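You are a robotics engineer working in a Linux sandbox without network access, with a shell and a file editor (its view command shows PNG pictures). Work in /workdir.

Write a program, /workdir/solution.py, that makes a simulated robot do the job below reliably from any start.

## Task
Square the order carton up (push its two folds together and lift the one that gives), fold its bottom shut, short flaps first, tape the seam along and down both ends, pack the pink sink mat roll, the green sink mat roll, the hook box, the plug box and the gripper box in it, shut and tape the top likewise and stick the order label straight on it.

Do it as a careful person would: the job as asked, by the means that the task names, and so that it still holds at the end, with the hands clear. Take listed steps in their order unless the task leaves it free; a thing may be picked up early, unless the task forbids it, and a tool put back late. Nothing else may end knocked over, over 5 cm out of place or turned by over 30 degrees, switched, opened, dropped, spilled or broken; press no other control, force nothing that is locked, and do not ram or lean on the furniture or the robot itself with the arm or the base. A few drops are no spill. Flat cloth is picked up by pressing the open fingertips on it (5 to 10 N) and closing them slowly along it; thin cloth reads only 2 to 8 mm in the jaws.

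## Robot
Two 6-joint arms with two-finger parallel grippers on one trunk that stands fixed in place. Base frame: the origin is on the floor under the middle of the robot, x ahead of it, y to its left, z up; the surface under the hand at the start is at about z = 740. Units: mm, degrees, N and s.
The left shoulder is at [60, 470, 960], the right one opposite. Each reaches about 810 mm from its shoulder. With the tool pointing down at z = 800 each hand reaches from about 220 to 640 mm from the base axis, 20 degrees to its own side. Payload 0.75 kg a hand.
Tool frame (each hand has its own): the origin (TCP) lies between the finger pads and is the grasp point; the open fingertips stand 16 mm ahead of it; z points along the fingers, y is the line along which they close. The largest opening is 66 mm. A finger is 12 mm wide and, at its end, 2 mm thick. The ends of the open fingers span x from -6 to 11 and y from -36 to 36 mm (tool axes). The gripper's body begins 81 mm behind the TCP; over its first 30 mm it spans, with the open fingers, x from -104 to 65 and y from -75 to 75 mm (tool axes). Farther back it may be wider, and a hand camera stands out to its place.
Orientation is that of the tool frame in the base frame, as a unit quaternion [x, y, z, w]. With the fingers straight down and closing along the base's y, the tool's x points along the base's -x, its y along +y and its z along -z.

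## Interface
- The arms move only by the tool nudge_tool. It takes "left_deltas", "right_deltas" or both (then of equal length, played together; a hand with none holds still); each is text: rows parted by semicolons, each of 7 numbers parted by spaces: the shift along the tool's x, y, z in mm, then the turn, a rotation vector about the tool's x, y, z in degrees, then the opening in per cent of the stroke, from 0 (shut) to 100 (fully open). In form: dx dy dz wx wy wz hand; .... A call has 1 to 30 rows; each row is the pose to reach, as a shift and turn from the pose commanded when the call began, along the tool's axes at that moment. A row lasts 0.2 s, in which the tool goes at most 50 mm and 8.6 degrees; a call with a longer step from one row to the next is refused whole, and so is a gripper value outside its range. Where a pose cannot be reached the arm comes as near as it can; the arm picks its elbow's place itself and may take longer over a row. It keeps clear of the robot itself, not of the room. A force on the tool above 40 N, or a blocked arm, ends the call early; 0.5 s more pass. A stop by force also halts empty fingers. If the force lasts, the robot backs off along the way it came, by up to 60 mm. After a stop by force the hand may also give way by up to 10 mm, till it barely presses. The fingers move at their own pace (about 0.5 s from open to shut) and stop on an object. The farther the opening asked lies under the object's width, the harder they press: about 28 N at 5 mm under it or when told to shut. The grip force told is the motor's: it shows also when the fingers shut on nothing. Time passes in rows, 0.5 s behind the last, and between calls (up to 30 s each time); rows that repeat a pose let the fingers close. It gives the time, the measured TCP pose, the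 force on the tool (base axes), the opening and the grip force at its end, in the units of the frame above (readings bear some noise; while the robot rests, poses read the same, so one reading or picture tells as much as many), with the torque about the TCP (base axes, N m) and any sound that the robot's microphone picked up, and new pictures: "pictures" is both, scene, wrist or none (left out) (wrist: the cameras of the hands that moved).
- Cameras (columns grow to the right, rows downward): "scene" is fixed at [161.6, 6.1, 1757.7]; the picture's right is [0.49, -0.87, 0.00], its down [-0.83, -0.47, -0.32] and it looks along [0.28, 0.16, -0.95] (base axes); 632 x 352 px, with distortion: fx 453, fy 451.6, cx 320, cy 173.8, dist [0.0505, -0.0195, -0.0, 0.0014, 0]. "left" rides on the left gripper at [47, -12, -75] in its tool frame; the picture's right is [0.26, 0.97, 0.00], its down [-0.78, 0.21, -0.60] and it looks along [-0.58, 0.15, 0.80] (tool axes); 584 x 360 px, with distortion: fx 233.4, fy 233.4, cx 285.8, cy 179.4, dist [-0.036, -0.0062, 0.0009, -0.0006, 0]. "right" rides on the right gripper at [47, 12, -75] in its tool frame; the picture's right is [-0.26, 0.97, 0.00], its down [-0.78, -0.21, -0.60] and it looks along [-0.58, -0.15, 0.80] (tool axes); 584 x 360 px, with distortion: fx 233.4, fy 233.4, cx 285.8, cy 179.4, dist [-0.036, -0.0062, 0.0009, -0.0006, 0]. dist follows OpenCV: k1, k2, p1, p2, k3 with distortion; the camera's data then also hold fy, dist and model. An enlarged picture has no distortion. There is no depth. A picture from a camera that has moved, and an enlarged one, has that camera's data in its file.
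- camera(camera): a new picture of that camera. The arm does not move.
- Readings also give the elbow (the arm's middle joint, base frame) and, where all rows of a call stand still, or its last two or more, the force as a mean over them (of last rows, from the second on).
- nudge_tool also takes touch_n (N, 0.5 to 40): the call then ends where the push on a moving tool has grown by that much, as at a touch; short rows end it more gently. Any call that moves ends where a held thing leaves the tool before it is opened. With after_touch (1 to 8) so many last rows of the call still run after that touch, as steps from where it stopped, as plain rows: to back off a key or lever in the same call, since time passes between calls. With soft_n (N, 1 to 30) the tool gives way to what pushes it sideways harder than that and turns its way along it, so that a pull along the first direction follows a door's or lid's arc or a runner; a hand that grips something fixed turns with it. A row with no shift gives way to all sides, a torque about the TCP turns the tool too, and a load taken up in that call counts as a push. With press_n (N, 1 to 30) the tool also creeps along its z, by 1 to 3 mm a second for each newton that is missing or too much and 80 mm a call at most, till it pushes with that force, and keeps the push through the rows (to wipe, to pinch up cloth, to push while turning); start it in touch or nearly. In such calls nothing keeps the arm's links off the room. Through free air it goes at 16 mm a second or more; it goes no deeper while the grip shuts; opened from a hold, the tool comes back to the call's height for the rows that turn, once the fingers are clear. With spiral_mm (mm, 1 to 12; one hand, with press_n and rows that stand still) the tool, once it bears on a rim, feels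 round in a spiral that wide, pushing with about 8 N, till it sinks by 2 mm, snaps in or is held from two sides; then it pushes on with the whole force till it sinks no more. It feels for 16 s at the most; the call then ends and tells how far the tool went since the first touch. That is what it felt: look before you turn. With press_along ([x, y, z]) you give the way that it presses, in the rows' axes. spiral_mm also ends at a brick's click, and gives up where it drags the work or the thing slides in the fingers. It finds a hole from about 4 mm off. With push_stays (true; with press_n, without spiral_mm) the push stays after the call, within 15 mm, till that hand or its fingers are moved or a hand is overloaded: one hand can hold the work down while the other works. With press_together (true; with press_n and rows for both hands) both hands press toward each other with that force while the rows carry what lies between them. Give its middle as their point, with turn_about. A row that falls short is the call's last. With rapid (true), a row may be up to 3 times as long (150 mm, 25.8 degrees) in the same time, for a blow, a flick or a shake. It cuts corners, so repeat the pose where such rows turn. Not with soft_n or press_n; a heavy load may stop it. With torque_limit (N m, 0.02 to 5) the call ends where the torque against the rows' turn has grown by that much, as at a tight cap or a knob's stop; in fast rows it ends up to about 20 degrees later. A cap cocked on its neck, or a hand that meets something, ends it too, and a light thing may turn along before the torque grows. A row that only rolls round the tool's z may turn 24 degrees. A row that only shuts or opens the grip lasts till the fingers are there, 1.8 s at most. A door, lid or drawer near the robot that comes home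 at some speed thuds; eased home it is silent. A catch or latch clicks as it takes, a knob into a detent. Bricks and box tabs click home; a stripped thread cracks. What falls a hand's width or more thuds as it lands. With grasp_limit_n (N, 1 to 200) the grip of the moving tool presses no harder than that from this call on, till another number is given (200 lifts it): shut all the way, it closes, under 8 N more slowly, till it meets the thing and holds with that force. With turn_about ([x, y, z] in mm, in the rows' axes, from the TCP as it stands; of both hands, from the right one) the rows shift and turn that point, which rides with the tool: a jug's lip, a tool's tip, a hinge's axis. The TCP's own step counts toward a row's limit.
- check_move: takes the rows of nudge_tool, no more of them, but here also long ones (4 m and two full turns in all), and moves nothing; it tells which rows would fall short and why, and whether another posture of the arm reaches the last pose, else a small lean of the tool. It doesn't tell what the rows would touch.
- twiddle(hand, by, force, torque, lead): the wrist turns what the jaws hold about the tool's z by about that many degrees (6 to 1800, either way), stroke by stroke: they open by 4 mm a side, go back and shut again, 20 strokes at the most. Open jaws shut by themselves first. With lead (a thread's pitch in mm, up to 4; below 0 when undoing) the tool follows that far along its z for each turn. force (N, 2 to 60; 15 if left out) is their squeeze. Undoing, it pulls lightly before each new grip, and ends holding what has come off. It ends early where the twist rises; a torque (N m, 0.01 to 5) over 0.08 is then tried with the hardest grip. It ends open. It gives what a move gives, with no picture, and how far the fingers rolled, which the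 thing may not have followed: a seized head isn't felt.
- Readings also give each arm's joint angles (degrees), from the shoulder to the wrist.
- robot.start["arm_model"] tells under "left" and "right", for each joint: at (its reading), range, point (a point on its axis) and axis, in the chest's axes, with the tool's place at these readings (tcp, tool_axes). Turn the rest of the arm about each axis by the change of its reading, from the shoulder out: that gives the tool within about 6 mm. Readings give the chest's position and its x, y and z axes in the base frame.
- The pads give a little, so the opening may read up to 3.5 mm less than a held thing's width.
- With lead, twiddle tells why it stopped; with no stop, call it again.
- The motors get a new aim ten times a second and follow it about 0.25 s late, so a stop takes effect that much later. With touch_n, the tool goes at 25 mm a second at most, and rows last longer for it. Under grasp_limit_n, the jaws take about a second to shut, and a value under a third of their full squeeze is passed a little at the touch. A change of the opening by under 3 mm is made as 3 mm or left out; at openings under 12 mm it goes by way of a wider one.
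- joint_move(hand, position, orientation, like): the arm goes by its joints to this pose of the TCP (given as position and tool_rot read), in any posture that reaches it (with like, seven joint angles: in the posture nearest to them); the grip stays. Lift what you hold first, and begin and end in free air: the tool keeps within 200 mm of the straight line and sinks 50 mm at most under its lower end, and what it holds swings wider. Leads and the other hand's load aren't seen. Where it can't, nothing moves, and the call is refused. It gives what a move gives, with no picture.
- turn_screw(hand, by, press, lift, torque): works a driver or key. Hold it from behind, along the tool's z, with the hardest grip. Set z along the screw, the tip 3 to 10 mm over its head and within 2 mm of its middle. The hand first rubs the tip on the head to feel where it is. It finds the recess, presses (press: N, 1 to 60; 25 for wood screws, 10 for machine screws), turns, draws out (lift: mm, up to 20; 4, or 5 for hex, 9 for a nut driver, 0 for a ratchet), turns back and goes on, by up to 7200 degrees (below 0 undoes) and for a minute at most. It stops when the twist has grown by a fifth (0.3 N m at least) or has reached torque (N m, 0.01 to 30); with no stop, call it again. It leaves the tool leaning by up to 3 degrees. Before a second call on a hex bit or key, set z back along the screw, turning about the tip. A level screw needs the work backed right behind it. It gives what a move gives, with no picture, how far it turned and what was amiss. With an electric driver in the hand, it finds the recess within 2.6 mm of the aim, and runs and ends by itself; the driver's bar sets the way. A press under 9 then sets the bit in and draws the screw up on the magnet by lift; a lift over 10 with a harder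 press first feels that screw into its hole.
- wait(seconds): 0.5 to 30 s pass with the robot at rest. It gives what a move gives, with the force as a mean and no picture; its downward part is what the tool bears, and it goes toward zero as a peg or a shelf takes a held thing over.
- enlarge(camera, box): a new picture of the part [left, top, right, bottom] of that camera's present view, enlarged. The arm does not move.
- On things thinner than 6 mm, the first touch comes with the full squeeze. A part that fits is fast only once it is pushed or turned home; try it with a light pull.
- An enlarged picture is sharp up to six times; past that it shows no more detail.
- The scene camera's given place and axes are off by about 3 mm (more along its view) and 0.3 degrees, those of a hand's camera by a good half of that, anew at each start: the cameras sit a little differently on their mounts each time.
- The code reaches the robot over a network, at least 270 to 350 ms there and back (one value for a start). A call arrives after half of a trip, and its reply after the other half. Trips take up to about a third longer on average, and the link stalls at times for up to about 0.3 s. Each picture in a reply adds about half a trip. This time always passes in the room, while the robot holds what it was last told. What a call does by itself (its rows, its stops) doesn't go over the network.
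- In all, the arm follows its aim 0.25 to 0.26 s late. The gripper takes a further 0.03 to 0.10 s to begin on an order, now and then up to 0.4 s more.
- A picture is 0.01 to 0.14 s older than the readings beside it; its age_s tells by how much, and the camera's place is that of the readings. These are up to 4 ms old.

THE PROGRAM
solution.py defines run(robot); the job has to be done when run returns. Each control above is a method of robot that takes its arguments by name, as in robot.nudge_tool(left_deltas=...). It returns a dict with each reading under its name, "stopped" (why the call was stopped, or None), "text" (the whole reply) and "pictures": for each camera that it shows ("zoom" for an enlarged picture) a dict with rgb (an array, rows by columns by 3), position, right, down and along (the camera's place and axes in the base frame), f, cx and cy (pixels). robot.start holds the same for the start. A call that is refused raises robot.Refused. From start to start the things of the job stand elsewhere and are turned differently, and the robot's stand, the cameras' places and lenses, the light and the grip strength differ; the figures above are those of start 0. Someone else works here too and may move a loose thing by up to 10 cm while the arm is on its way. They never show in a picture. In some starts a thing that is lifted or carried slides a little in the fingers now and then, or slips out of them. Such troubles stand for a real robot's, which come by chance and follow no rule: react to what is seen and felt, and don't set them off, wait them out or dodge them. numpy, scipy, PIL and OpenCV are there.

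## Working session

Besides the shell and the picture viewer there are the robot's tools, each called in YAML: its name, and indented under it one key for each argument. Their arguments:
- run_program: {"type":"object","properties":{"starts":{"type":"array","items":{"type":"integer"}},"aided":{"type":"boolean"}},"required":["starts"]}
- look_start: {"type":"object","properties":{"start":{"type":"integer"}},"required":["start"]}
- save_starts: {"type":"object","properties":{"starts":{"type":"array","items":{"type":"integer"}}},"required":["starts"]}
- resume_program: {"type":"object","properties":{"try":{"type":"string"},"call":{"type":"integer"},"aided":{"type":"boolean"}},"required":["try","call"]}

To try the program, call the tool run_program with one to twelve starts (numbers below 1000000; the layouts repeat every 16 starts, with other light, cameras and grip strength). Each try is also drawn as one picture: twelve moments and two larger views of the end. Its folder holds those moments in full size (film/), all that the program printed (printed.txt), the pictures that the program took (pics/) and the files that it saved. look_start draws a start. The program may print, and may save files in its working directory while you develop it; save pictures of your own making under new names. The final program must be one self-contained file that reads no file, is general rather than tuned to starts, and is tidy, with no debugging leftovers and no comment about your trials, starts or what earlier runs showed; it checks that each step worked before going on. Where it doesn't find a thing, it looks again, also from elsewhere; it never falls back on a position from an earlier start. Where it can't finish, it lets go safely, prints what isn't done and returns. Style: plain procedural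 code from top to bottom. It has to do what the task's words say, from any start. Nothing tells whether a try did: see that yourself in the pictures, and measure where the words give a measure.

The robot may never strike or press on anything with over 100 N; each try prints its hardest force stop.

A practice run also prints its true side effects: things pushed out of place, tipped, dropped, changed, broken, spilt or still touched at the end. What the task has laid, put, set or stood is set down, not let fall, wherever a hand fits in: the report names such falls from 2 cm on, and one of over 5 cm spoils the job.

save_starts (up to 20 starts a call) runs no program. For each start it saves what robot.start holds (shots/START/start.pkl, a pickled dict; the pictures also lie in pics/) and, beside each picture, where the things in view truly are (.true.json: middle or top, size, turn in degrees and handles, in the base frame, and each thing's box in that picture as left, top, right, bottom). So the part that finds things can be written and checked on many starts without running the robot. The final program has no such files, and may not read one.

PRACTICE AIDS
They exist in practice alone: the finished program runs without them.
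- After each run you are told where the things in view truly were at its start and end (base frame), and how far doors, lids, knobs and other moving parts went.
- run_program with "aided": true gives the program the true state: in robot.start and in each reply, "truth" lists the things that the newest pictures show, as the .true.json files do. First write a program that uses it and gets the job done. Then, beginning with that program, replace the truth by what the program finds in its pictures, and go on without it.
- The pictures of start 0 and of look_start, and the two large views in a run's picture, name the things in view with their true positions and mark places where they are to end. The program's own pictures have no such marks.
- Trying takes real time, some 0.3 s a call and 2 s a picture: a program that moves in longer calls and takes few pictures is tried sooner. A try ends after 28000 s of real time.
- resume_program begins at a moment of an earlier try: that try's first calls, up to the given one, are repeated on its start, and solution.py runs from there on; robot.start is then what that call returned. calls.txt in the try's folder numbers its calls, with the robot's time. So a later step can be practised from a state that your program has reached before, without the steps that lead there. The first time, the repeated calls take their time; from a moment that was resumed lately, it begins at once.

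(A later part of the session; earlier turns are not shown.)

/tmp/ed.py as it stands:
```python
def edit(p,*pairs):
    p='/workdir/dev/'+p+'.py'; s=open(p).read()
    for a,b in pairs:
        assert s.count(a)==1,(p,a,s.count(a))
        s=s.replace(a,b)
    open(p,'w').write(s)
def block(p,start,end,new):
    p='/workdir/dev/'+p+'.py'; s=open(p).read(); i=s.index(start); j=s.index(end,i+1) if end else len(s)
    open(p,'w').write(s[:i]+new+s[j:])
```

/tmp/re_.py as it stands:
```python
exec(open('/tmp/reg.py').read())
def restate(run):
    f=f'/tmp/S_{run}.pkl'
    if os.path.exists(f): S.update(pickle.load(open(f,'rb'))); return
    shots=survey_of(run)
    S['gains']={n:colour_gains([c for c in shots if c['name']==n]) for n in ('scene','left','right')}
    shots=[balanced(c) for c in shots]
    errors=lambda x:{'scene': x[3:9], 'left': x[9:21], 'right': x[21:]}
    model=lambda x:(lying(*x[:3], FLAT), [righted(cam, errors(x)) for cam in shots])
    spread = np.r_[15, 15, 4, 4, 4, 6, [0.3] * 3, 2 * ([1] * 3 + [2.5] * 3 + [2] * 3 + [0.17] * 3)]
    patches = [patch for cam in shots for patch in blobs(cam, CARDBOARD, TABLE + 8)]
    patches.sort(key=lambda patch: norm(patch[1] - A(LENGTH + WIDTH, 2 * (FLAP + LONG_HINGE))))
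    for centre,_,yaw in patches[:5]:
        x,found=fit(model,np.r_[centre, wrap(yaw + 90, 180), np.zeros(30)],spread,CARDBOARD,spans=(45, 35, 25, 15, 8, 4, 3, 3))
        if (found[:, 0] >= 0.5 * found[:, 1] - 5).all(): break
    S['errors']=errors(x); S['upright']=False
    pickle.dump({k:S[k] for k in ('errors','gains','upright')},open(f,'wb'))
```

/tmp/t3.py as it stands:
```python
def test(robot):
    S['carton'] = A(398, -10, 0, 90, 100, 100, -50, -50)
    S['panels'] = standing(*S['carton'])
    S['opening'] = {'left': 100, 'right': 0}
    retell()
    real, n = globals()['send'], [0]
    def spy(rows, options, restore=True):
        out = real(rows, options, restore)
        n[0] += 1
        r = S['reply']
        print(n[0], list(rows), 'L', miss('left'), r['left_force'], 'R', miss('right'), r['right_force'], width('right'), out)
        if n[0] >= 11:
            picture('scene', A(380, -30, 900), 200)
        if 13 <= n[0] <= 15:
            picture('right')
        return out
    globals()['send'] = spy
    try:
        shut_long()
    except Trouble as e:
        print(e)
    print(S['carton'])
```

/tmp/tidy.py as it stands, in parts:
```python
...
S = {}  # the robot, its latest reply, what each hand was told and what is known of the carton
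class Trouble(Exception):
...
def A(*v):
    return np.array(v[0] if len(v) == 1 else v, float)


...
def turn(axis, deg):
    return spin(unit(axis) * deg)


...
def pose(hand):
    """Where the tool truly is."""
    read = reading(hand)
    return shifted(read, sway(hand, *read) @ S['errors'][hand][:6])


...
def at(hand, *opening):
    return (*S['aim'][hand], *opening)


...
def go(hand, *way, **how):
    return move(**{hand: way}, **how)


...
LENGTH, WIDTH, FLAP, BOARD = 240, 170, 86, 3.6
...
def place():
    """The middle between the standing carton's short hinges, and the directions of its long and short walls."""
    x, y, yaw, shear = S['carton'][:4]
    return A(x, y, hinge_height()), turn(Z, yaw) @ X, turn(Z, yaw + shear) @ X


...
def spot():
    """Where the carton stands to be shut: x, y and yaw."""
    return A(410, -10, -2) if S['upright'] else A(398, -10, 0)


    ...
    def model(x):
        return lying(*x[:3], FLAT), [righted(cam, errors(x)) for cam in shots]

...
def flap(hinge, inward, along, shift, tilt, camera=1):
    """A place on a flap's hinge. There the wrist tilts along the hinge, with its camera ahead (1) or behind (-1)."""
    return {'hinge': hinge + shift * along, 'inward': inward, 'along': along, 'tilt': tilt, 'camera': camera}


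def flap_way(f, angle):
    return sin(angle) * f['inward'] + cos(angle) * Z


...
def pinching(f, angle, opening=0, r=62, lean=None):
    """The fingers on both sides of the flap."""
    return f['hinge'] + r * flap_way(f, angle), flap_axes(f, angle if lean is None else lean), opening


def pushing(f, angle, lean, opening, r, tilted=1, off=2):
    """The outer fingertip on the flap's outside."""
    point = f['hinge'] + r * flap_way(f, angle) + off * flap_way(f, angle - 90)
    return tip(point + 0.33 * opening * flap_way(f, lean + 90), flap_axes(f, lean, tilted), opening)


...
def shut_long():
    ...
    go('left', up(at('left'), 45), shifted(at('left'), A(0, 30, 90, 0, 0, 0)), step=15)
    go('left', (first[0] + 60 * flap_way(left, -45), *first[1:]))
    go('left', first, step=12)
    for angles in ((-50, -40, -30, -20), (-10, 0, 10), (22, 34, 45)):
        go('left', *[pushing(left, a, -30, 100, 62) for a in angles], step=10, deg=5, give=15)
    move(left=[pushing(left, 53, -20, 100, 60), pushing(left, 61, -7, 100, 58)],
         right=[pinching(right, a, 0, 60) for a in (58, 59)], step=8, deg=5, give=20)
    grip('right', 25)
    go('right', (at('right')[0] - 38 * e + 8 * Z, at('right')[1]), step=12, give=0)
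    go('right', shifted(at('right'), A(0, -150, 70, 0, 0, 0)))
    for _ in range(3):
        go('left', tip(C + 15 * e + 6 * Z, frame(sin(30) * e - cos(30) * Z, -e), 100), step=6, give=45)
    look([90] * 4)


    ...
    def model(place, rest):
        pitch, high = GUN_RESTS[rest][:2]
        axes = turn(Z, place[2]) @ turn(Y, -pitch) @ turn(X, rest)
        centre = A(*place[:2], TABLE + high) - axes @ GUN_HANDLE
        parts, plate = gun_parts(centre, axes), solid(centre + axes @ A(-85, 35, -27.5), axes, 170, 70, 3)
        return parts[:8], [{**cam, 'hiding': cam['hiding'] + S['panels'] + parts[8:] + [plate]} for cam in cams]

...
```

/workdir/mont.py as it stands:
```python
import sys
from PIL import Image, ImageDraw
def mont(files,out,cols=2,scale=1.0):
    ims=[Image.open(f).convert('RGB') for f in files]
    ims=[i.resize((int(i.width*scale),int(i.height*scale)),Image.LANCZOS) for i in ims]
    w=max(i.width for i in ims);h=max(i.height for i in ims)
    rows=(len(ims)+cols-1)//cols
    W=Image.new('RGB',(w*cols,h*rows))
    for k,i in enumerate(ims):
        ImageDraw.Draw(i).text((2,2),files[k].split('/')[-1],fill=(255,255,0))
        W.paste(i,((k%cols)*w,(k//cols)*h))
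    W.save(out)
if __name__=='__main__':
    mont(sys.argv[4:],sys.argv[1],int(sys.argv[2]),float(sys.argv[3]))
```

```bash
cd /workdir && ls runs/114_start139/pics/*.png | tail -22 | xargs -n1 basename | tr '\n' ' '; cd runs/114_start139/pics && python3 /workdir/mont.py /tmp/m.png 3 0.9 $(ls *_zoom.png *_right.png | sort | tail -16 | head -9)
```

```text
170_zoom.png 183_zoom.png 186_zoom.png 188_zoom.png 189_right.png 191_zoom.png 192_right.png 194_zoom.png 195_right.png 197_zoom.png 199_zoom.png 201_zoom.png 203_zoom.png 204_zoom.png 205_zoom.png 206_left.png 208_right.png 
```

View /tmp/m.png

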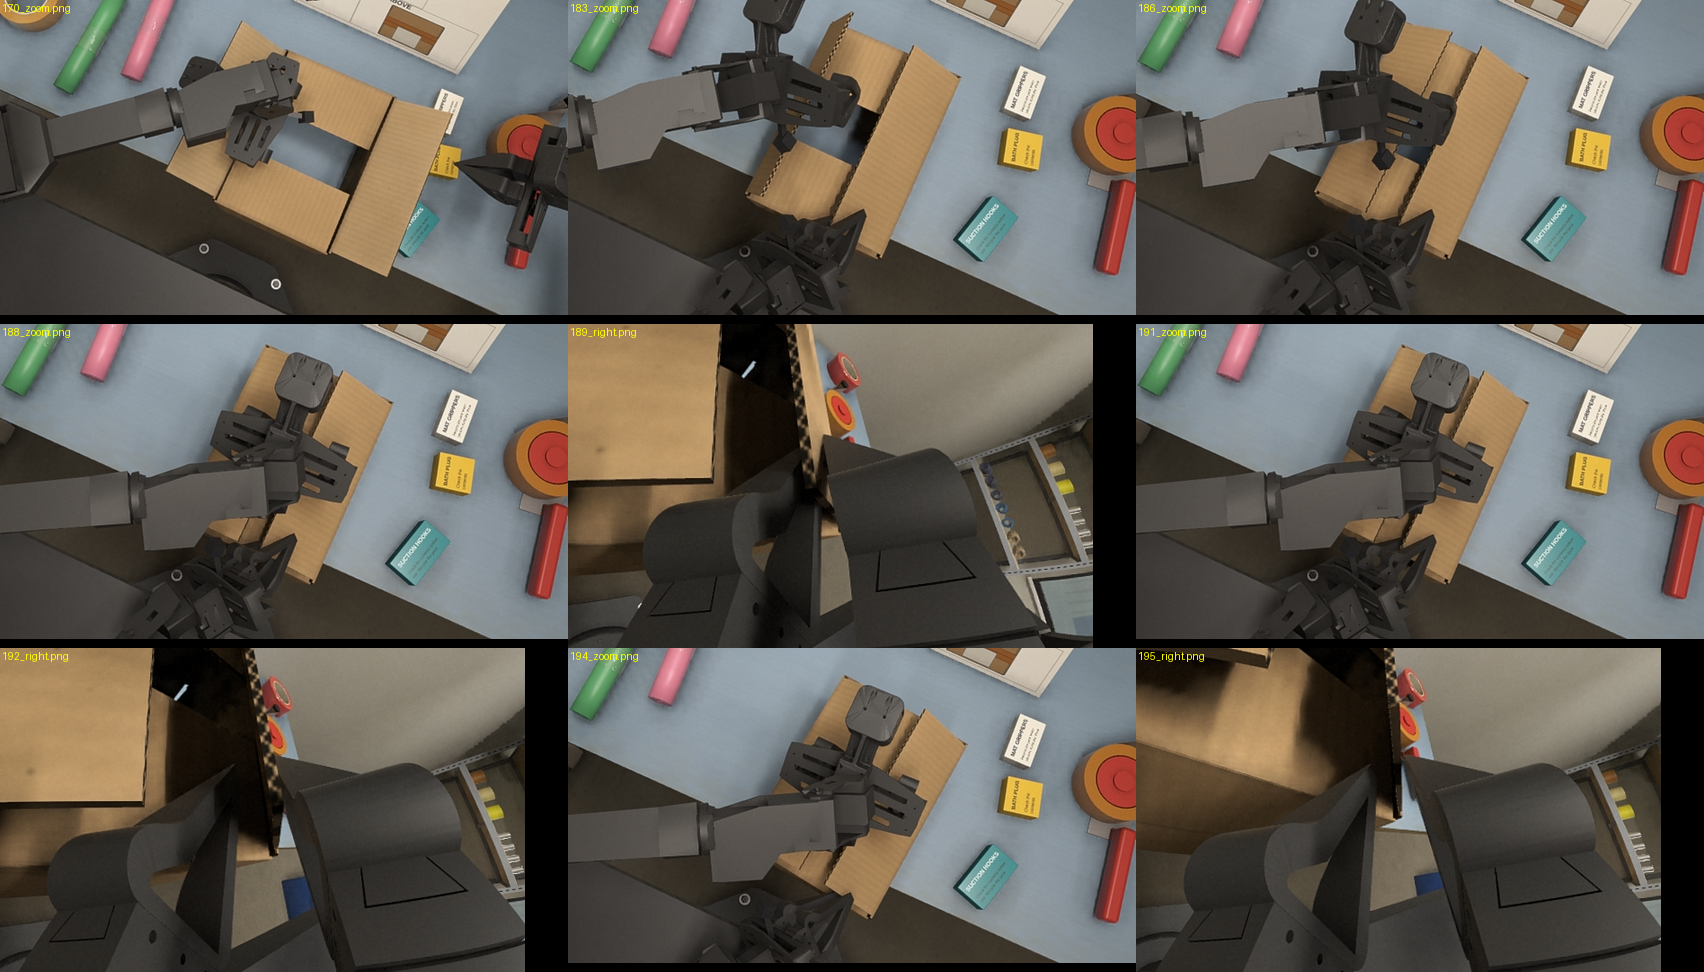

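```bash
cd /workdir && cat > /tmp/e.py <<'E'
exec(open('/tmp/ed.py').read())
edit('close',("""    go('right', (at('right')[0] - 38 * e + 8 * Z, at('right')[1]), step=12, give=0)
""","""    go('right', (at('right')[0] - 65 * e + 12 * Z, at('right')[1]), step=12, hold=1, give=0)
"""))
E
python3 /tmp/e.py && python3 mkres.py 111_start139 /tmp/t3.py
```

```text
(no output)
```

resume_program:
  try: "111_start139"
  call: 136

```text
start 139: the program ran to its end; ended at 378 s after 33 calls; force stops 0; side effects: order carton back bottom is still touched; order carton front bottom is still touched; picture: runs/115_start139/film.png
truly, at the start (base frame, mm): sink mat roll middle [519.0, 307.0, 760.0], turned -176.0 degrees; order carton inside top [412.0, 128.0, 828.0], turned -99.0 degrees; sink mat roll middle [452.0, 393.0, 760.0], turned -2.0 degrees; hook box middle [375.0, -235.0, 757.0], turned -18.0 degrees; plug box middle [500.0, -243.0, 757.0], turned 11.0 degrees; gripper box middle [581.0, -220.0, 755.0], turned -1.0 degrees; order label middle [717.0, 345.0, 815.0], turned -72.0 degrees; order carton back bottom flap middle [337.0, -33.0, 752.0], turned to 0.0 degrees (shut 90.0, open 0.0); order carton back wall middle [430.0, -47.0, 752.0], turned to 178.0 degrees (shut 90.0, open 0.0); order carton back top flap middle [522.0, -62.0, 752.0], turned to 0.0 degrees (shut 90.0, open 0.0); order carton front bottom flap middle [363.0, 135.0, 742.0], turned to 0.0 degrees (shut 90.0, open 0.0); order carton left bottom flap middle [373.0, 169.0, 749.0], turned to 0.0 degrees (shut 90.0, open 0.0); order carton left wall middle [461.0, 155.0, 749.0], turned to 2.0 degrees (shut 90.0, open 0.0); order carton front top flap middle [549.0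, 106.0, 742.0], turned to 0.0 degrees (shut 90.0, open 0.0); order carton left top flap middle [550.0, 142.0, 749.0], turned to 0.0 degrees (shut 90.0, open 0.0); red tape gun middle [536.0, -372.0, 769.0], turned 5.0 degrees
truly, at the end (base frame, mm): order carton middle [397.0, 71.0, 876.0], turned 172.0 degrees; sink mat roll middle [519.0, 307.0, 760.0], turned -176.0 degrees; order carton inside top [386.0, -15.0, 921.0], turned 172.0 degrees; sink mat roll middle [452.0, 393.0, 760.0], turned -2.0 degrees; hook box middle [375.0, -235.0, 757.0], turned -18.0 degrees; plug box middle [500.0, -243.0, 757.0], turned 11.0 degrees; gripper box middle [581.0, -220.0, 755.0], turned -1.0 degrees; order label middle [717.0, 345.0, 815.0], turned -72.0 degrees; order carton back bottom flap middle [379.0, -58.0, 927.0], turned to 90.3 degrees (shut 90.0, open 0.0); order carton front bottom flap middle [391.0, 29.0, 927.0], turned to 90.3 degrees (shut 90.0, open 0.0); order carton left bottom flap middle [463.0, -25.0, 923.0], turned to 90.0 degrees (shut 90.0, open 0.0); order carton right bottom flap middle [308.0, -4.0, 923.0], turned to 90.0 degrees (shut 90.0, open 0.0); order carton back wall middle [374.0, -101.0, 876.0], turned to 90.1 degrees (shut 90.0, open 0.0); order carton left wall middle [506.0, -31.0, 876.0], turned to 89.9 degrees (shut 90.0, open 0.0); order carton right wall middle [265.0, 2.0, 876.0], turned to 89.9 degrees (shut 90.0, open 0.0); order carton back top flap middle [373.0, -103.0, 783.0], turned to -2.3 degrees (shut 90.0, open 0.0)
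truly, parts that move: order carton back bottom flap turns from 90 (shut) to 0 (open) degrees: 0 at the start, -56.4 to 90.3 on the way, 90.3 at the end; order carton back wall turns from 90 (shut) to 0 (open) degrees: 178 at the start, 88.5 to 178 on the way, 90.1 at the end; order carton back top flap turns from 90 (shut) to 0 (open) degrees: 0 at the start, -2.5 to 2.1 on the way, -2.3 at the end; order carton front bottom flap turns from 90 (shut) to 0 (open) degrees: 0 at the start, -54.5 to 90.3 on the way, 90.3 at the end; order carton left bottom flap turns from 90 (shut) to 0 (open) degrees: 0 at the start, 0 to 105.9 on the way, 90 at the end; order carton left wall turns from 90 (shut) to 0 (open) degrees: 2 at the start, 2 to 91.5 on the way, 89.9 at the end; order carton front top flap turns from 90 (shut) to 0 (open) degrees: 0 at the start, 0 to 3.4 on the way, 3.4 at the end; order carton left top flap turns from 90 (shut) to 0 (open) degrees: 0 at the start, 0 to 0 on the way, 0 at the end
1 ['right'] L [ 0.2 -0.1  0.1] [-4.7, 5.4, 0.2] R [-2.2 -1.2  1.9] [-0.2, 0.3, 1.9] 65.7 None
2 ['right'] L [ 0.3 -0.1  0.1] [-3.6, 3.7, 2.1] R [ 0.9 -0.5  2.1] [-0.4, -3.7, 0.5] 65.7 None
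3 ['right'] L [1.8 0.9 0. ] [-3.3, 3.9, 1.2] R [ 1.3 -1.9 -1.1] [-0.7, -6.4, 0.4] 2.5 None
4 ['right'] L [ 2.9  0.7 -1.1] [2.8, -2.3, 2.9] R [ 1.2 -1.5  1. ] [-0.6, -5.0, -0.6] 2.5 None
5 ['right'] L [ 3.6  1.1 -1.2] [2.5, -1.0, 3.5] R [ 1.9 -1.6  1.1] [-0.9, -7.3, 0.1] 2.3 None
6 ['right'] L [ 3.6  1.3 -1.4] [1.1, -1.7, 2.6] R [ 3.6 -0.2  3. ] [1.6, -8.7, 2.2] 2.5 None
7 ['left'] L [ 1.2 -0.  -9.7] [6.5, -7.6, 1.2] R [-1.   3.9  3. ] [0.5, -5.5, 2.0] 2.5 None
8 ['left'] L [2.8 0.7 1.2] [4.5, -3.1, 0.5] R [-1.   4.2  2.9] [0.2, -4.6, 1.6] 2.5 None
9 ['left'] L [-1.9  0.6  2.1] [-2.9, 3.7, 1.6] R [-1.1  4.3  2.9] [-0.3, -4.4, 1.6] 2.5 None
10 ['left'] L [ 4.3  5.1 -3.5] [-3.2, 7.6, -1.8] R [-1.3  3.9  2.5] [0.4, -4.2, 1.2] 2.6 None
11 ['left'] L [3.3 1.8 1.1] [-2.8, 7.2, -2.2] R [-1.5  3.3  1.9] [-1.1, -5.1, 1.2] 2.6 None
12 ['left'] L [2.8 2.1 2.4] [-1.9, 8.8, -0.1] R [-1.8  3.   1.1] [-0.9, -5.2, 1.1] 2.5 None
13 ['left', 'right'] L [ 2.  -2.2  8.1] [-0.8, 6.7, 2.2] R [-2.   1.2  0.8] [-1.4, -8.0, 2.7] 2.5 None
14 ['right'] L [ 1.6 -2.3  8. ] [-1.4, 7.1, 2.6] R [-2.4  1.1  0.6] [-1.0, -8.1, 2.1] 16.9 None
15 ['right'] L [-7.8 -8.9  7.6] [-2.1, 5.5, 2.3] R [-6.4  1.9 -7.8] [0.7, 5.6, -2.5] 16.5 None
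16 ['right'] L [-7.8 -9.1  7.6] [-2.6, 4.4, 2.5] R [-0.5 -0.  -2.4] [-0.1, 4.1, -1.4] 16.5 None
17 ['left'] L [-3.7 -8.  15.6] [-1.0, 5.1, 10.9] R [-0.2 -1.3 -2.4] [-0.3, 4.5, -0.5] 16.5 None
18 ['left'] L [-2.6 -1.8  2.2] [2.7, -6.7, 16.4] R [-0.2 -1.5 -2.3] [-0.7, 3.8, -1.6] 16.5 None
19 ['left'] L [-2.5 -2.   2. ] [-2.3, 3.9, 14.4] R [-0.1 -1.6 -2.3] [-0.4, 3.7, 0.0] 16.5 None
[385.4 -13.7  -7.7  89.6  90.   90.   90.   90. ]
```

```bash
cd /workdir/runs/115_start139/pics && python3 /workdir/mont.py /tmp/m.png 3 0.9 $(ls *_zoom.png *_right.png | sort | tail -10 | head -9)
```

```text
(no output)
```

View /tmp/m.png

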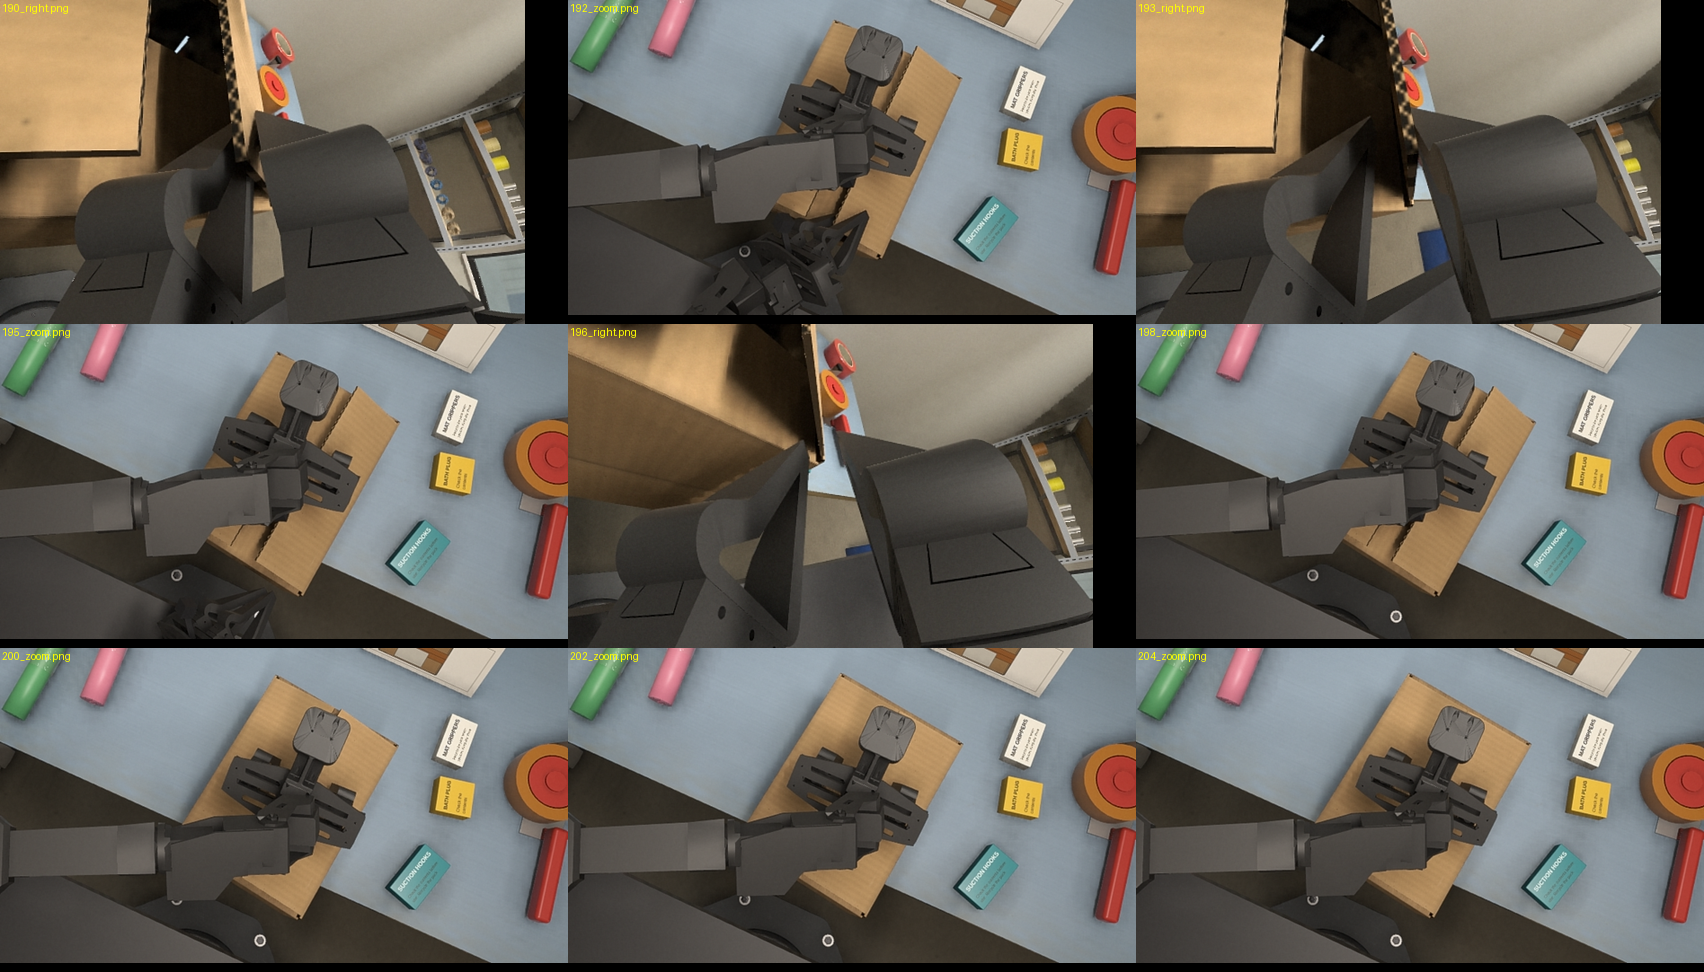

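```bash
cd /workdir && cat > /tmp/e.py <<'E'
exec(open('/tmp/ed.py').read())
edit('close',("""    go('right', (at('right')[0] - 65 * e + 12 * Z, at('right')[1]), step=12, hold=1, give=0)
""","""    let_off = pose('right')[0] + 7 * flap_way(right, -31), at('right')[1]
    go('right', let_off, (let_off[0] - 65 * e + 8 * Z, let_off[1]), step=12, hold=1)
"""))
E
python3 /tmp/e.py && python3 mkres.py 111_start139 /tmp/t3.py
```

```text
(no output)
```

resume_program:
  try: "111_start139"
  call: 136

```text
start 139: the program ran to its end; ended at 378 s after 33 calls; force stops 0; side effects: order carton back bottom is still touched; order carton front bottom is still touched; picture: runs/116_start139/film.png
truly, at the start (base frame, mm): sink mat roll middle [519.0, 307.0, 760.0], turned -176.0 degrees; order carton inside top [412.0, 128.0, 828.0], turned -99.0 degrees; sink mat roll middle [452.0, 393.0, 760.0], turned -2.0 degrees; hook box middle [375.0, -235.0, 757.0], turned -18.0 degrees; plug box middle [500.0, -243.0, 757.0], turned 11.0 degrees; gripper box middle [581.0, -220.0, 755.0], turned -1.0 degrees; order label middle [717.0, 345.0, 815.0], turned -72.0 degrees; order carton back bottom flap middle [337.0, -33.0, 752.0], turned to 0.0 degrees (shut 90.0, open 0.0); order carton back wall middle [430.0, -47.0, 752.0], turned to 178.0 degrees (shut 90.0, open 0.0); order carton back top flap middle [522.0, -62.0, 752.0], turned to 0.0 degrees (shut 90.0, open 0.0); order carton front bottom flap middle [363.0, 135.0, 742.0], turned to 0.0 degrees (shut 90.0, open 0.0); order carton left bottom flap middle [373.0, 169.0, 749.0], turned to 0.0 degrees (shut 90.0, open 0.0); order carton left wall middle [461.0, 155.0, 749.0], turned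 to 2.0 degrees (shut 90.0, open 0.0); order carton front top flap middle [549.0, 106.0, 742.0], turned to 0.0 degrees (shut 90.0, open 0.0); order carton left top flap middle [550.0, 142.0, 749.0], turned to 0.0 degrees (shut 90.0, open 0.0); red tape gun middle [536.0, -372.0, 769.0], turned 5.0 degrees
truly, at the end (base frame, mm): order carton middle [399.0, 73.0, 876.0], turned 177.0 degrees; sink mat roll middle [519.0, 307.0, 760.0], turned -176.0 degrees; order carton inside top [394.0, -13.0, 921.0], turned 177.0 degrees; sink mat roll middle [452.0, 393.0, 760.0], turned -2.0 degrees; hook box middle [375.0, -235.0, 757.0], turned -18.0 degrees; plug box middle [500.0, -243.0, 757.0], turned 11.0 degrees; gripper box middle [581.0, -220.0, 755.0], turned -1.0 degrees; order label middle [717.0, 345.0, 815.0], turned -72.0 degrees; order carton back bottom flap middle [392.0, -57.0, 927.0], turned to 90.3 degrees (shut 90.0, open 0.0); order carton front bottom flap middle [397.0, 30.0, 927.0], turned to 90.3 degrees (shut 90.0, open 0.0); order carton left bottom flap middle [473.0, -18.0, 923.0], turned to 90.0 degrees (shut 90.0, open 0.0); order carton right bottom flap middle [316.0, -9.0, 923.0], turned to 90.0 degrees (shut 90.0, open 0.0); order carton back wall middle [389.0, -100.0, 876.0], turned to 90.1 degrees (shut 90.0, open 0.0); order carton left wall middle [516.0, -20.0, 876.0], turned to 89.9 degrees (shut 90.0, open 0.0); order carton right wall middle [273.0, -6.0, 876.0], turned to 89.9 degrees (shut 90.0, open 0.0); order carton back top flap middle [389.0, -101.0, 783.0], turned to -0.9 degrees (shut 90.0, open 0.0)
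truly, parts that move: order carton back bottom flap turns from 90 (shut) to 0 (open) degrees: 0 at the start, -56.4 to 90.3 on the way, 90.3 at the end; order carton back wall turns from 90 (shut) to 0 (open) degrees: 178 at the start, 88.5 to 178 on the way, 90.1 at the end; order carton back top flap turns from 90 (shut) to 0 (open) degrees: 0 at the start, -0.9 to 2.1 on the way, -0.9 at the end; order carton front bottom flap turns from 90 (shut) to 0 (open) degrees: 0 at the start, -54.5 to 90.3 on the way, 90.3 at the end; order carton left bottom flap turns from 90 (shut) to 0 (open) degrees: 0 at the start, 0 to 105.7 on the way, 90 at the end; order carton left wall turns from 90 (shut) to 0 (open) degrees: 2 at the start, 2 to 91.5 on the way, 89.9 at the end; order carton front top flap turns from 90 (shut) to 0 (open) degrees: 0 at the start, 0 to 3.4 on the way, 3.4 at the end; order carton left top flap turns from 90 (shut) to 0 (open) degrees: 0 at the start, 0 to 0 on the way, 0 at the end
1 ['right'] L [ 0.2 -0.1  0.1] [-4.7, 5.3, 0.2] R [-3.  -1.2  1.7] [-0.2, 0.3, 1.9] 65.7 None
2 ['right'] L [ 0.3 -0.1  0.1] [-3.6, 3.7, 2.1] R [ 1.4 -0.4  2.2] [-0.5, -3.7, 0.4] 65.7 None
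3 ['right'] L [2.4 0.9 0. ] [-0.9, 0.8, 2.3] R [ 1.8 -2.4 -0.3] [-0.3, -5.5, -0.6] 2.5 None
4 ['right'] L [ 3.1  0.7 -0.1] [2.2, -1.5, 4.2] R [ 2.1 -1.9  1.1] [-0.8, -5.3, -0.4] 2.5 None
5 ['right'] L [ 3.7  1.1 -0.6] [1.6, 0.0, 3.3] R [ 1.8 -1.   1.4] [-0.6, -7.3, 0.4] 2.3 None
6 ['right'] L [ 3.5  1.1 -0.8] [0.3, -1.0, 2.5] R [ 3.8 -1.1  2.5] [1.6, -8.6, 2.3] 2.5 None
7 ['left'] L [  1.6  -0.4 -10.5] [6.1, -7.3, 0.8] R [-2.3  3.6  2.5] [0.4, -5.9, 1.8] 2.5 None
8 ['left'] L [2.4 1.5 1.3] [4.5, -3.1, 0.6] R [-2.3  3.9  2.5] [-0.1, -5.9, 1.5] 2.5 None
9 ['left'] L [-1.8 -0.4  2.3] [-2.9, 3.9, 1.3] R [-2.3  4.1  2.5] [-0.5, -5.5, 1.4] 2.5 None
10 ['left'] L [ 3.8  5.4 -4.1] [-3.1, 7.4, -1.9] R [-2.2  3.5  2.2] [-0.1, -4.7, 1.2] 2.5 None
11 ['left'] L [3.5 2.8 0.2] [-3.9, 8.3, -2.5] R [-2.   2.9  2. ] [0.0, -6.5, 1.1] 2.6 None
12 ['left'] L [2.6 0.1 3.7] [-2.5, 9.1, -0.7] R [-2.4  2.4  1. ] [-0.6, -6.1, 0.4] 2.5 None
13 ['left', 'right'] L [ 0.5 -3.1  8.5] [-1.2, 6.1, 2.3] R [-2.6  2.3  1.3] [-1.1, -5.8, 2.4] 2.5 None
14 ['right'] L [ 0.2 -3.2  8.2] [-1.6, 6.4, 2.7] R [-3.   2.1  0.9] [-0.7, -8.3, 2.4] 16.9 None
15 ['right'] L [-0.  -3.6  8.3] [-0.9, 5.8, 2.3] R [-1.3  0.5 -2.3] [-0.5, 6.7, -1.6] 16.5 None
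16 ['right'] L [-0.4 -3.6  8.2] [-1.0, 5.5, 2.4] R [1.3 0.3 0.1] [-1.1, 4.6, -0.9] 16.5 None
17 ['left'] L [ 2.3 -3.5 15. ] [-0.4, 5.6, 10.6] R [ 1.5 -0.9  0.3] [-0.2, 4.4, -0.6] 16.5 None
18 ['left'] L [ 1.2 -0.3  2.3] [5.4, -5.1, 15.8] R [ 1.5 -1.1  0.3] [-0.6, 3.7, -1.7] 16.5 None
19 ['left'] L [1.2 0.6 2.3] [3.0, 0.5, 15.4] R [ 1.6 -1.3  0.4] [-0.2, 3.5, 0.1] 16.5 None
[394.4 -11.9  -3.8  90.6  90.   90.   90.   90. ]
```

```bash
cd /workdir && cat dev/model.py dev/off.py /tmp/re_.py; cat dev/see.py | head -130
```

```text
"""offline clearance model: gripper point clouds against boxes"""
import numpy as np, itertools, os
os.chdir('/tmp')
exec(open('/workdir/dev/lib.py').read().split('import pickle,base64')[0])
src=open('/workdir/dev/lib.py').read(); exec(src[src.index('tip=lambda'):src.index('def gunlog')])
def boxpts(lo,hi,step=9):
    g=[np.linspace(l,h,max(2,int(np.ceil((h-l)/step))+1)) for l,h in zip(lo,hi)]
    P=np.array(list(itertools.product(*g))); on=((P==lo)|(P==hi)).any(1); return P[on]
def parts(h,g):
    s=1 if h=='left' else -1; w=33*g/100; out={}
    F=[]
    for z in np.arange(16,-74,-6.):
        t=min(1,(16-z)/66); x0,x1=-6-24*t,11+19*t; th=2+30*t
        for x in np.linspace(x0,x1,5):
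            for y in (0,th/2,th): F.append((x,w+y,z))
    F=np.array(F); out['f+']=F; out['f-']=F*[1,-1,1]
    out['rail']=boxpts((-25,-76,-105),(25,76,-73))
    out['d405']=np.vstack([boxpts((-104,-22,-140),(-60,22,-90)),boxpts((-60,-15,-135),(-25,15,-105))])
    out['cam']=boxpts((25,-12*s-12,-100),(68,-12*s+12,-72))
    out['body']=boxpts((-35,-35,-235),(35,35,-105),14)
    return out
def cloud(h,p,R,g=0):
    out={k:v@R.T+p for k,v in parts(h,g).items()}
    q=ik(h,p,R)
    if q is not None:
        s=1 if h=='left' else -1; w=p-199.7*R[:,2]; az=rad(-s*q[0]); fo=rad(q[1]+q[2])
        d=A(np.cos(az)*np.sin(fo),np.sin(az)*np.sin(fo),np.cos(fo)); F=frame(d,Z+.01*X)
        out['arm']=boxpts((-22,-25,-300),(22,25,0),16)@F.T+w
    return out
def boxdist(P,c,M,half):
    d=np.abs((P-c)@M)-half; return (np.linalg.norm(np.maximum(d,0),axis=1)+np.minimum(d.max(1),0)).min()
def panels(C,ang,M=np.eye(3)):
    """C: centre of the short hinge plane; ang: near, far, left, right flap angles"""
    out={}
    for k,n,dist,half,dz,a in (('near',X,122,81,0,ang[0]),('far',-X,122,81,0,ang[1]),('left',-Y,86.5,121,4,ang[2]),('right',Y,86.5,121,4,ang[3])):
        n=M@n; H=C-n*dist+dz*Z; d=np.sin(rad(a))*n+np.cos(rad(a))*Z; t=np.cross(Z,n)
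        out[k+'F']=(H+43*d,np.column_stack([d,t,np.cross(d,t)]),A(43,half,2))
        out[k+'W']=(H-50*Z,np.column_stack([Z,t,n]),A(50,half+4,2))
    out['table']=(A(600,0,690),np.eye(3),A(335,600,50)); out['plat']=(A(0,0,700),np.eye(3),A(185,600,133))
    return out
def check(tag,poses,boxes,skip=(),lim=20):
    from scipy.spatial import cKDTree
    cl={h:cloud(h,*v) for h,v in poses.items()}; res=[]
    for h,c in cl.items():
        for k,P in c.items():
            for b,B in boxes.items():
                if (h[0]+k[0],b) in skip: continue
                d=boxdist(P,*B)
                if d<lim: res.append((round(d),f'{h[0]}.{k}-{b}'))
    if len(cl)==2:
        for k,P in cl['left'].items():
            T=cKDTree(P)
            for j,Q in cl['right'].items():
                d=T.query(Q)[0].min()
                if d<lim+10: res.append((round(d),f'l.{k}-r.{j}'))
    rs=' '.join(f"{h[0]}:{np.linalg.norm(v[0]-199.7*v[1][:,2]-A(60,470 if h=='left' else -470,960)):.0f}{'' if ik(h,*v[:2]) is None else np.round(ik(h,*v[:2])[3:]).astype(int).tolist()}" for h,v in poses.items())
    print(tag,rs,' '.join(f'{n}={d}' for d,n in sorted(res)[:5]))
import pickle,sys,os,glob,json,time
os.chdir('/tmp')
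for f in ('core','see','carton'): exec(compile(open(f'/workdir/dev/{f}.py').read(),f,'exec'))
np.set_printoptions(precision=2,suppress=True,linewidth=200)
S['shoulder']={h:A(60,470*SIDE[h],960) for h in HANDS}
S['errors']={'scene':np.zeros(6),'left':np.zeros(12),'right':np.zeros(12)}
def fake(**p):
    r=S.setdefault('reply',{})
    for h,v in p.items(): r.update({h+'_position':v[0],h+'_tool_rot':Rotation.from_matrix(v[1]).as_quat(),h+'_gripper_width':66})
def draw(cam,solids,sc=1,col=(0,255,0),im=None):
    if im is None: im=cv2.resize(cam['rgb'],None,fx=sc,fy=sc,interpolation=cv2.INTER_CUBIC)
    for u in outline(cam,solids,edge_points(solids,8))[1]: cv2.circle(im,tuple(int(v) for v in ((u+.5)*sc-.5)*16),12,col,-1,cv2.LINE_AA,4)
    return im
def show(ims,cols=3,name='m'):
    H=max(i.shape[0] for i in ims); W=max(i.shape[1] for i in ims); out=np.zeros((H*-(-len(ims)//cols),W*cols,3),np.uint8)
    for k,i in enumerate(ims): out[k//cols*H:k//cols*H+i.shape[0],k%cols*W:k%cols*W+i.shape[1]]=i
    cv2.imwrite(f'/workdir/pics/{name}.png',out[...,::-1])
for f in ('calib','things','open_up','close','tape','pack','label'): exec(compile(open(f'/workdir/dev/{f}.py').read(),f,'exec'))
def T(*a,**k): pass
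def state(run,ck='1'):
    S.update(pickle.load(open(f'/workdir/runs/{run}/ck_{ck}.pkl','rb')))
def load(run,file,width=66):
    j=json.load(open(f'/workdir/runs/{run}/pics/{file}.json')); name=file.split('_')[1].replace('zoom','scene')
    cam={**j,'name':name,'rgb':cv2.imread(f'/workdir/runs/{run}/pics/{file}.png')[...,::-1],**{k:A(j[k]) for k in ('position','right','down','along')}}
    fake(**{h:(A(250,470*SIDE[h]-25,1120),DOWN) for h in HANDS})
    if name in HANDS:
        s=SIDE[name]; M=A([unit([0.26*s,0.97,0]),unit([-.78,.21*s,-.6]),unit([-.58,.15*s,.8])])
        R=Rotation.from_matrix(A([cam['right'],cam['down'],cam['along']]).T@M).as_matrix(); p=cam['position']-R@A(47,-12*s,-75)
        fake(**{name:(p,R)}); S['reply'][name+'_gripper_width']=width; cam.update(tool=(p,R),sway=sway(name,p,R))
    cam['hiding']=robot_solids(); cam=righted(cam,S['errors'])
    return {**cam,'rgb':(cam['rgb']*S['gains'][name]).astype(np.float32)}
def u8(cam): return {**cam,'rgb':np.clip(cam['rgb'],0,255).astype(np.uint8)}
exec(open('/tmp/reg.py').read())
def restate(run):
    f=f'/tmp/S_{run}.pkl'
    if os.path.exists(f): S.update(pickle.load(open(f,'rb'))); return
    shots=survey_of(run)
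    S['gains']={n:colour_gains([c for c in shots if c['name']==n]) for n in ('scene','left','right')}
    shots=[balanced(c) for c in shots]
    errors=lambda x:{'scene': x[3:9], 'left': x[9:21], 'right': x[21:]}
    model=lambda x:(lying(*x[:3], FLAT), [righted(cam, errors(x)) for cam in shots])
    spread = np.r_[15, 15, 4, 4, 4, 6, [0.3] * 3, 2 * ([1] * 3 + [2.5] * 3 + [2] * 3 + [0.17] * 3)]
    patches = [patch for cam in shots for patch in blobs(cam, CARDBOARD, TABLE + 8)]
    patches.sort(key=lambda patch: norm(patch[1] - A(LENGTH + WIDTH, 2 * (FLAP + LONG_HINGE))))
    for centre,_,yaw in patches[:5]:
        x,found=fit(model,np.r_[centre, wrap(yaw + 90, 180), np.zeros(30)],spread,CARDBOARD,spans=(45, 35, 25, 15, 8, 4, 3, 3))
        if (found[:, 0] >= 0.5 * found[:, 1] - 5).all(): break
    S['errors']=errors(x); S['upright']=False
    pickle.dump({k:S[k] for k in ('errors','gains','upright')},open(f,'wb'))


# ---------------------------------------------------------------- seeing

def project(cam, points):
    d = A(points) - cam['position']
    depth = np.maximum(d @ cam['along'], 1)
    x, y = d @ cam['right'] / depth, d @ cam['down'] / depth
    k1, k2, p1, p2, k3 = cam.get('dist', [0] * 5)
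    r2 = np.minimum(x * x + y * y, 4)
    s = 1 + r2 * (k1 + r2 * (k2 + r2 * k3))
    x, y = x * s + 2 * p1 * x * y + p2 * (r2 + 2 * x * x), y * s + p1 * (r2 + 2 * y * y) + 2 * p2 * x * y
    return np.stack([cam['cx'] + cam['f'] * x, cam['cy'] + cam.get('fy', cam['f']) * y], -1)


def rays(cam, pixels):
    K = A([[cam['f'], 0, cam['cx']], [0, cam.get('fy', cam['f']), cam['cy']], [0, 0, 1]])
    xy = cv2.undistortPoints(A(pixels).reshape(-1, 1, 2), K, A(cam.get('dist', [0] * 5))).reshape(-1, 2)
    return xy[:, :1] * cam['right'] + xy[:, 1:] * cam['down'] + cam['along']


def at_height(cam, pixels, z):
    d = rays(cam, pixels)
    return cam['position'] + d * ((z - cam['position'][2]) / d[:, 2])[:, None]


def moved(cam, d, about):
    R = spin(d[3:])
    return {**cam, 'position': about + d[:3] + R @ (cam['position'] - about),
            **{k: R @ cam[k] for k in ('right', 'down', 'along')}}


def righted(cam, errors):
    """A picture with its camera's true place, given the errors of its mount and of its arm's joints."""
    if cam['name'] == 'scene':
        return moved(cam, errors['scene'], cam['position'])
    (p, R), e = cam['tool'], errors[cam['name']]
    return moved(moved(cam, np.r_[R @ e[6:9], R @ e[9:]], cam['position']), cam['sway'] @ e[:6], p)


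def solid(centre, axes, *size):
    return A(centre), axes, A(size) / 2


def arm_solids(hand, p, R, opening):
    """An arm as blocks, a little too large: they hide what lies behind them."""
    _, axes, joints = arm(hand, p, R)
    out = [solid(p + R @ A(1, side * (opening + thick - 4) / 2, z), R, wide, thick, length)
           for z, length, wide, thick in ((7, 22, 34, 14), (-15, 22, 48, 25), (-50, 48, 64, 36)) for side in (-1, 1)]
    out += [solid(p + R @ A(0, 0, -90), R, 64, 168, 40), solid(p + R @ A(-20, 0, -112), R, 190, 64, 72),
            solid(p + R @ A(0, 0, -170), R, 96, 96, 140)]
    upper, fore = (frame(b - a, axes[1]) for a, b in (joints[1:3], joints[2:4]))
    return out + [solid(joints[1], upper, 120, 100, 130), solid((joints[1] + joints[2]) / 2, upper, 56, 70, UPPER_ARM),
                  solid(joints[2] + 40 * fore[:, 2], fore, 110, 90, 200),
                  solid(joints[3] - 80 * fore[:, 2], fore, 62, 62, 220)]


def robot_solids():
    return [block for h in HANDS for block in arm_solids(h, *pose(h), width(h))]


def with_arrays(cam):
    return {**cam, **{k: A(cam[k]) for k in ('position', 'right', 'down', 'along')}}


def picture(name, point=None, radius=None):
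    """A picture from a camera; the scene camera's may be enlarged to show that far round a point."""
    if point is None:
        cam = S['robot'].camera(camera=name)['pictures'][name]
    else:
        lens = S['lens']
        rows, columns = lens['rgb'].shape[:2]
        half = np.minimum(lens['f'] * radius / norm(point - lens['position']), rows / 2) * A(columns / rows, 1)
        middle = np.clip(project(lens, point), half, A(columns, rows) - half)
        box = np.r_[middle - half, middle + half].round().astype(int).tolist()
        cam = S['robot'].enlarge(camera=name, box=box)['pictures']['zoom']
    cam = {**with_arrays(cam), 'name': name, 'hiding': robot_solids()}
    if name in HANDS:
        cam.update(tool=reading(name), sway=sway(name, *reading(name)))
    return cam


def balanced(cam):
    return {**cam, 'rgb': (cam['rgb'] * S['gains'][cam['name']]).astype(np.float32)}


def view(name, *where):
    """A picture with its camera's true place, in even colours."""
    return balanced(righted(picture(name, *where), S['errors']))


def first_hit(cam, pixels, solids):
    """For each pixel, the number of the solid that shows there, or -1."""
    d = rays(cam, pixels)
    nearest, which = np.full(len(d), np.inf), np.full(len(d), -1)
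    for k, (centre, axes, half) in enumerate(solids):
        origin, way = (cam['position'] - centre) @ axes, d @ axes + 1e-12
        a, b = (-half - origin) / way, (half - origin) / way
        enters = np.minimum(a, b).max(1)
        hit = (enters < np.maximum(a, b).min(1)) & (enters > 0) & (enters < nearest)
        nearest[hit], which[hit] = enters[hit], k
    return which


def in_picture(cam, pixels):
    return ((pixels > 4) & (pixels < A(cam['rgb'].shape[1::-1]) - 5)).all(-1)


def edge_points(solids, spacing):
    """Points along the edges: their solid's number, place and direction in its axes."""
    out = []
    for k, (_, _, half) in enumerate(solids):
        for i in np.flatnonzero(half > 3):
            count = int(max(2, 2 * half[i] // spacing))
            out += [(k, *(half * np.roll([(2 * t + 1) / count - 1, a, b], i)), *np.eye(3)[i])
                    for t in range(count) for a in (-1, 1) for b in (-1, 1)]
    out = A(out)
    return out[:, 0].astype(int), out[:, 1:4], out[:, 4:]


def placed(solids, which, local):
    centres, axes = A([s[0] for s in solids]), A([s[1] for s in solids])
    return centres[which] + np.einsum('nij,nj->ni', axes[which], local)


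def outline(cam, solids, points):
    """The edge points that lie on the outline in this picture, with their pixels and outward normals."""
    which, local, along = points
    pixels = project(cam, placed(solids, which, local))
    tangent = project(cam, placed(solids, which, local + along)) - pixels
```

```bash
cd /workdir && cat > /tmp/cl.py <<'E'
M={}; exec(open('/workdir/dev/model.py').read(),M)
exec(open('/workdir/dev/off.py').read())
for up_ in (False,True):
    S['upright']=up_; S['carton']=A(*spot(),90,90,90,60,55)
    for dx in (0,-15):
        C,e,t=place(); C=C+dx*X
        right = flap(C - (WIDTH + BOARD) / 2 * t + 4 * Z, t, -e, 102, 54, -1)
        left = flap(C + (WIDTH + BOARD) / 2 * t + 4 * Z, -t, -e, -20, 28)
        L=pushing(left, 61, -7, 100, 58); p,R,_=pinching(right,59,0,60)
        B=M['panels'](C,(90,90,61,53),turn(Z,spot()[2])); B.pop('rightF')
        for tag,d in (('start',0*X),('old',-38*e+8*Z),('new',7*flap_way(right,-31)-65*e+8*Z),('mix',11*flap_way(right,-31)-60*e+22*flap_way(right,59)),('half',9*flap_way(right,-31)-30*e+11*flap_way(right,59))):
            for s in (0,.5,1):
                if tag in('start','half') and s: continue
                M['check'](f'{up_} {dx} {tag} {s}',{'left':L,'right':(p+d+s*A(0,-150,70),R,25)},B,skip=[('lf','leftF')],lim=25)
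E
python3 /tmp/cl.py
```

```text
False 0 start 0 l:554[-23, 67, 68] r:534[-64, 104, -125] r.f--leftF=0 r.f--nearF=10 r.f--nearW=12 r.f+-leftF=22 r.rail-nearW=22
False 0 old 0 l:554[-23, 67, 68] r:531[-62, 108, -123] r.f--leftF=24
False 0 old 0.5 l:554[-23, 67, 68] r:463[-61, 104, -118] 
False 0 old 1 l:554[-23, 67, 68] r:401[-61, 103, -117] 
False 0 new 0 l:554[-23, 67, 68] r:527[-60, 110, -122] 
False 0 new 0.5 l:554[-23, 67, 68] r:459[-59, 107, -117] 
False 0 new 1 l:554[-23, 67, 68] r:398[-59, 106, -116] 
False 0 mix 0 l:554[-23, 67, 68] r:544[-62, 111, -126] 
False 0 mix 0.5 l:554[-23, 67, 68] r:477[-60, 108, -120] 
False 0 mix 1 l:554[-23, 67, 68] r:416[-60, 107, -119] 
False 0 half 0 l:554[-23, 67, 68] r:537[-63, 108, -125] r.f--leftF=14
False -15 start 0 l:547[-23, 67, 70] r:532[-63, 105, -124] r.f--leftF=0 r.f--nearF=10 r.f--nearW=12 r.f+-leftF=22 r.rail-nearW=22
False -15 old 0 l:547[-23, 67, 70] r:530[-61, 109, -122] r.f--leftF=24
False -15 old 0.5 l:547[-23, 67, 70] r:462[-60, 106, -117] 
False -15 old 1 l:547[-23, 67, 70] r:400[-60, 104, -116] 
False -15 new 0 l:547[-23, 67, 70] r:527[-60, 111, -121] 
False -15 new 0.5 l:547[-23, 67, 70] r:459[-58, 108, -116] 
False -15 new 1 l:547[-23, 67, 70] r:398[-57, 108, -115] 
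False -15 mix 0 l:547[-23, 67, 70] r:544[-61, 113, -125] 
False -15 mix 0.5 l:547[-23, 67, 70] r:477[-59, 109, -119] 
False -15 mix 1 l:547[-23, 67, 70] r:416[-59, 109, -117] 
False -15 half 0 l:547[-23, 67, 70] r:536[-62, 109, -124] r.f--leftF=14
True 0 start 0 l:535[-24, 54, 70] r:542[-62, 101, -118] r.f--leftF=0 r.d405-plat=6 r.f--nearF=10 r.f--nearW=12 r.f+-leftF=22
True 0 old 0 l:535[-24, 54, 70] r:538[-60, 104, -116] r.rail-plat=0 r.d405-plat=14 r.f--leftF=24
True 0 old 0.5 l:535[-24, 54, 70] r:464[-59, 99, -109] 
True 0 old 1 l:535[-24, 54, 70] r:393[-59, 96, -106] 
True 0 new 0 l:535[-24, 54, 70] r:534[-58, 106, -115] r.rail-plat=1 r.d405-plat=20 r.f--plat=23
True 0 new 0.5 l:535[-24, 54, 70] r:459[-56, 101, -107] 
True 0 new 1 l:535[-24, 54, 70] r:388[-56, 99, -104] 
True 0 mix 0 l:535[-24, 54, 70] r:550[-59, 108, -119] r.rail-plat=8
True 0 mix 0.5 l:535[-24, 54, 70] r:477[-57, 103, -111] 
True 0 mix 1 l:535[-24, 54, 70] r:406[-57, 100, -107] 
True 0 half 0 l:535[-24, 54, 70] r:544[-61, 104, -118] r.rail-plat=8 r.f--leftF=14 r.d405-plat=19
True -15 start 0 l:528[-25, 54, 72] r:540[-61, 102, -117] r.f--leftF=0 r.d405-plat=6 r.f--nearF=10 r.rail-plat=10 r.f--nearW=12
True -15 old 0 l:528[-25, 54, 72] r:537[-59, 105, -115] r.rail-plat=-3 r.d405-plat=14 r.f--plat=20 r.f--leftF=24
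True -15 old 0.5 l:528[-25, 54, 72] r:462[-57, 100, -108] 
True -15 old 1 l:528[-25, 54, 72] r:391[-58, 97, -105] 
True -15 new 0 l:528[-25, 54, 72] r:533[-57, 107, -114] r.rail-plat=1 r.d405-plat=20 r.f--plat=23
True -15 new 0.5 l:528[-25, 54, 72] r:459[-55, 103, -107] 
True -15 new 1 l:528[-25, 54, 72] r:388[-55, 100, -103] 
True -15 mix 0 l:528[-25, 54, 72] r:550[-58, 109, -118] r.rail-plat=8
True -15 mix 0.5 l:528[-25, 54, 72] r:476[-56, 104, -110] 
True -15 mix 1 l:528[-25, 54, 72] r:405[-56, 101, -106] 
True -15 half 0 l:528[-25, 54, 72] r:542[-60, 106, -117] r.rail-plat=3 r.f--leftF=14 r.d405-plat=19
```

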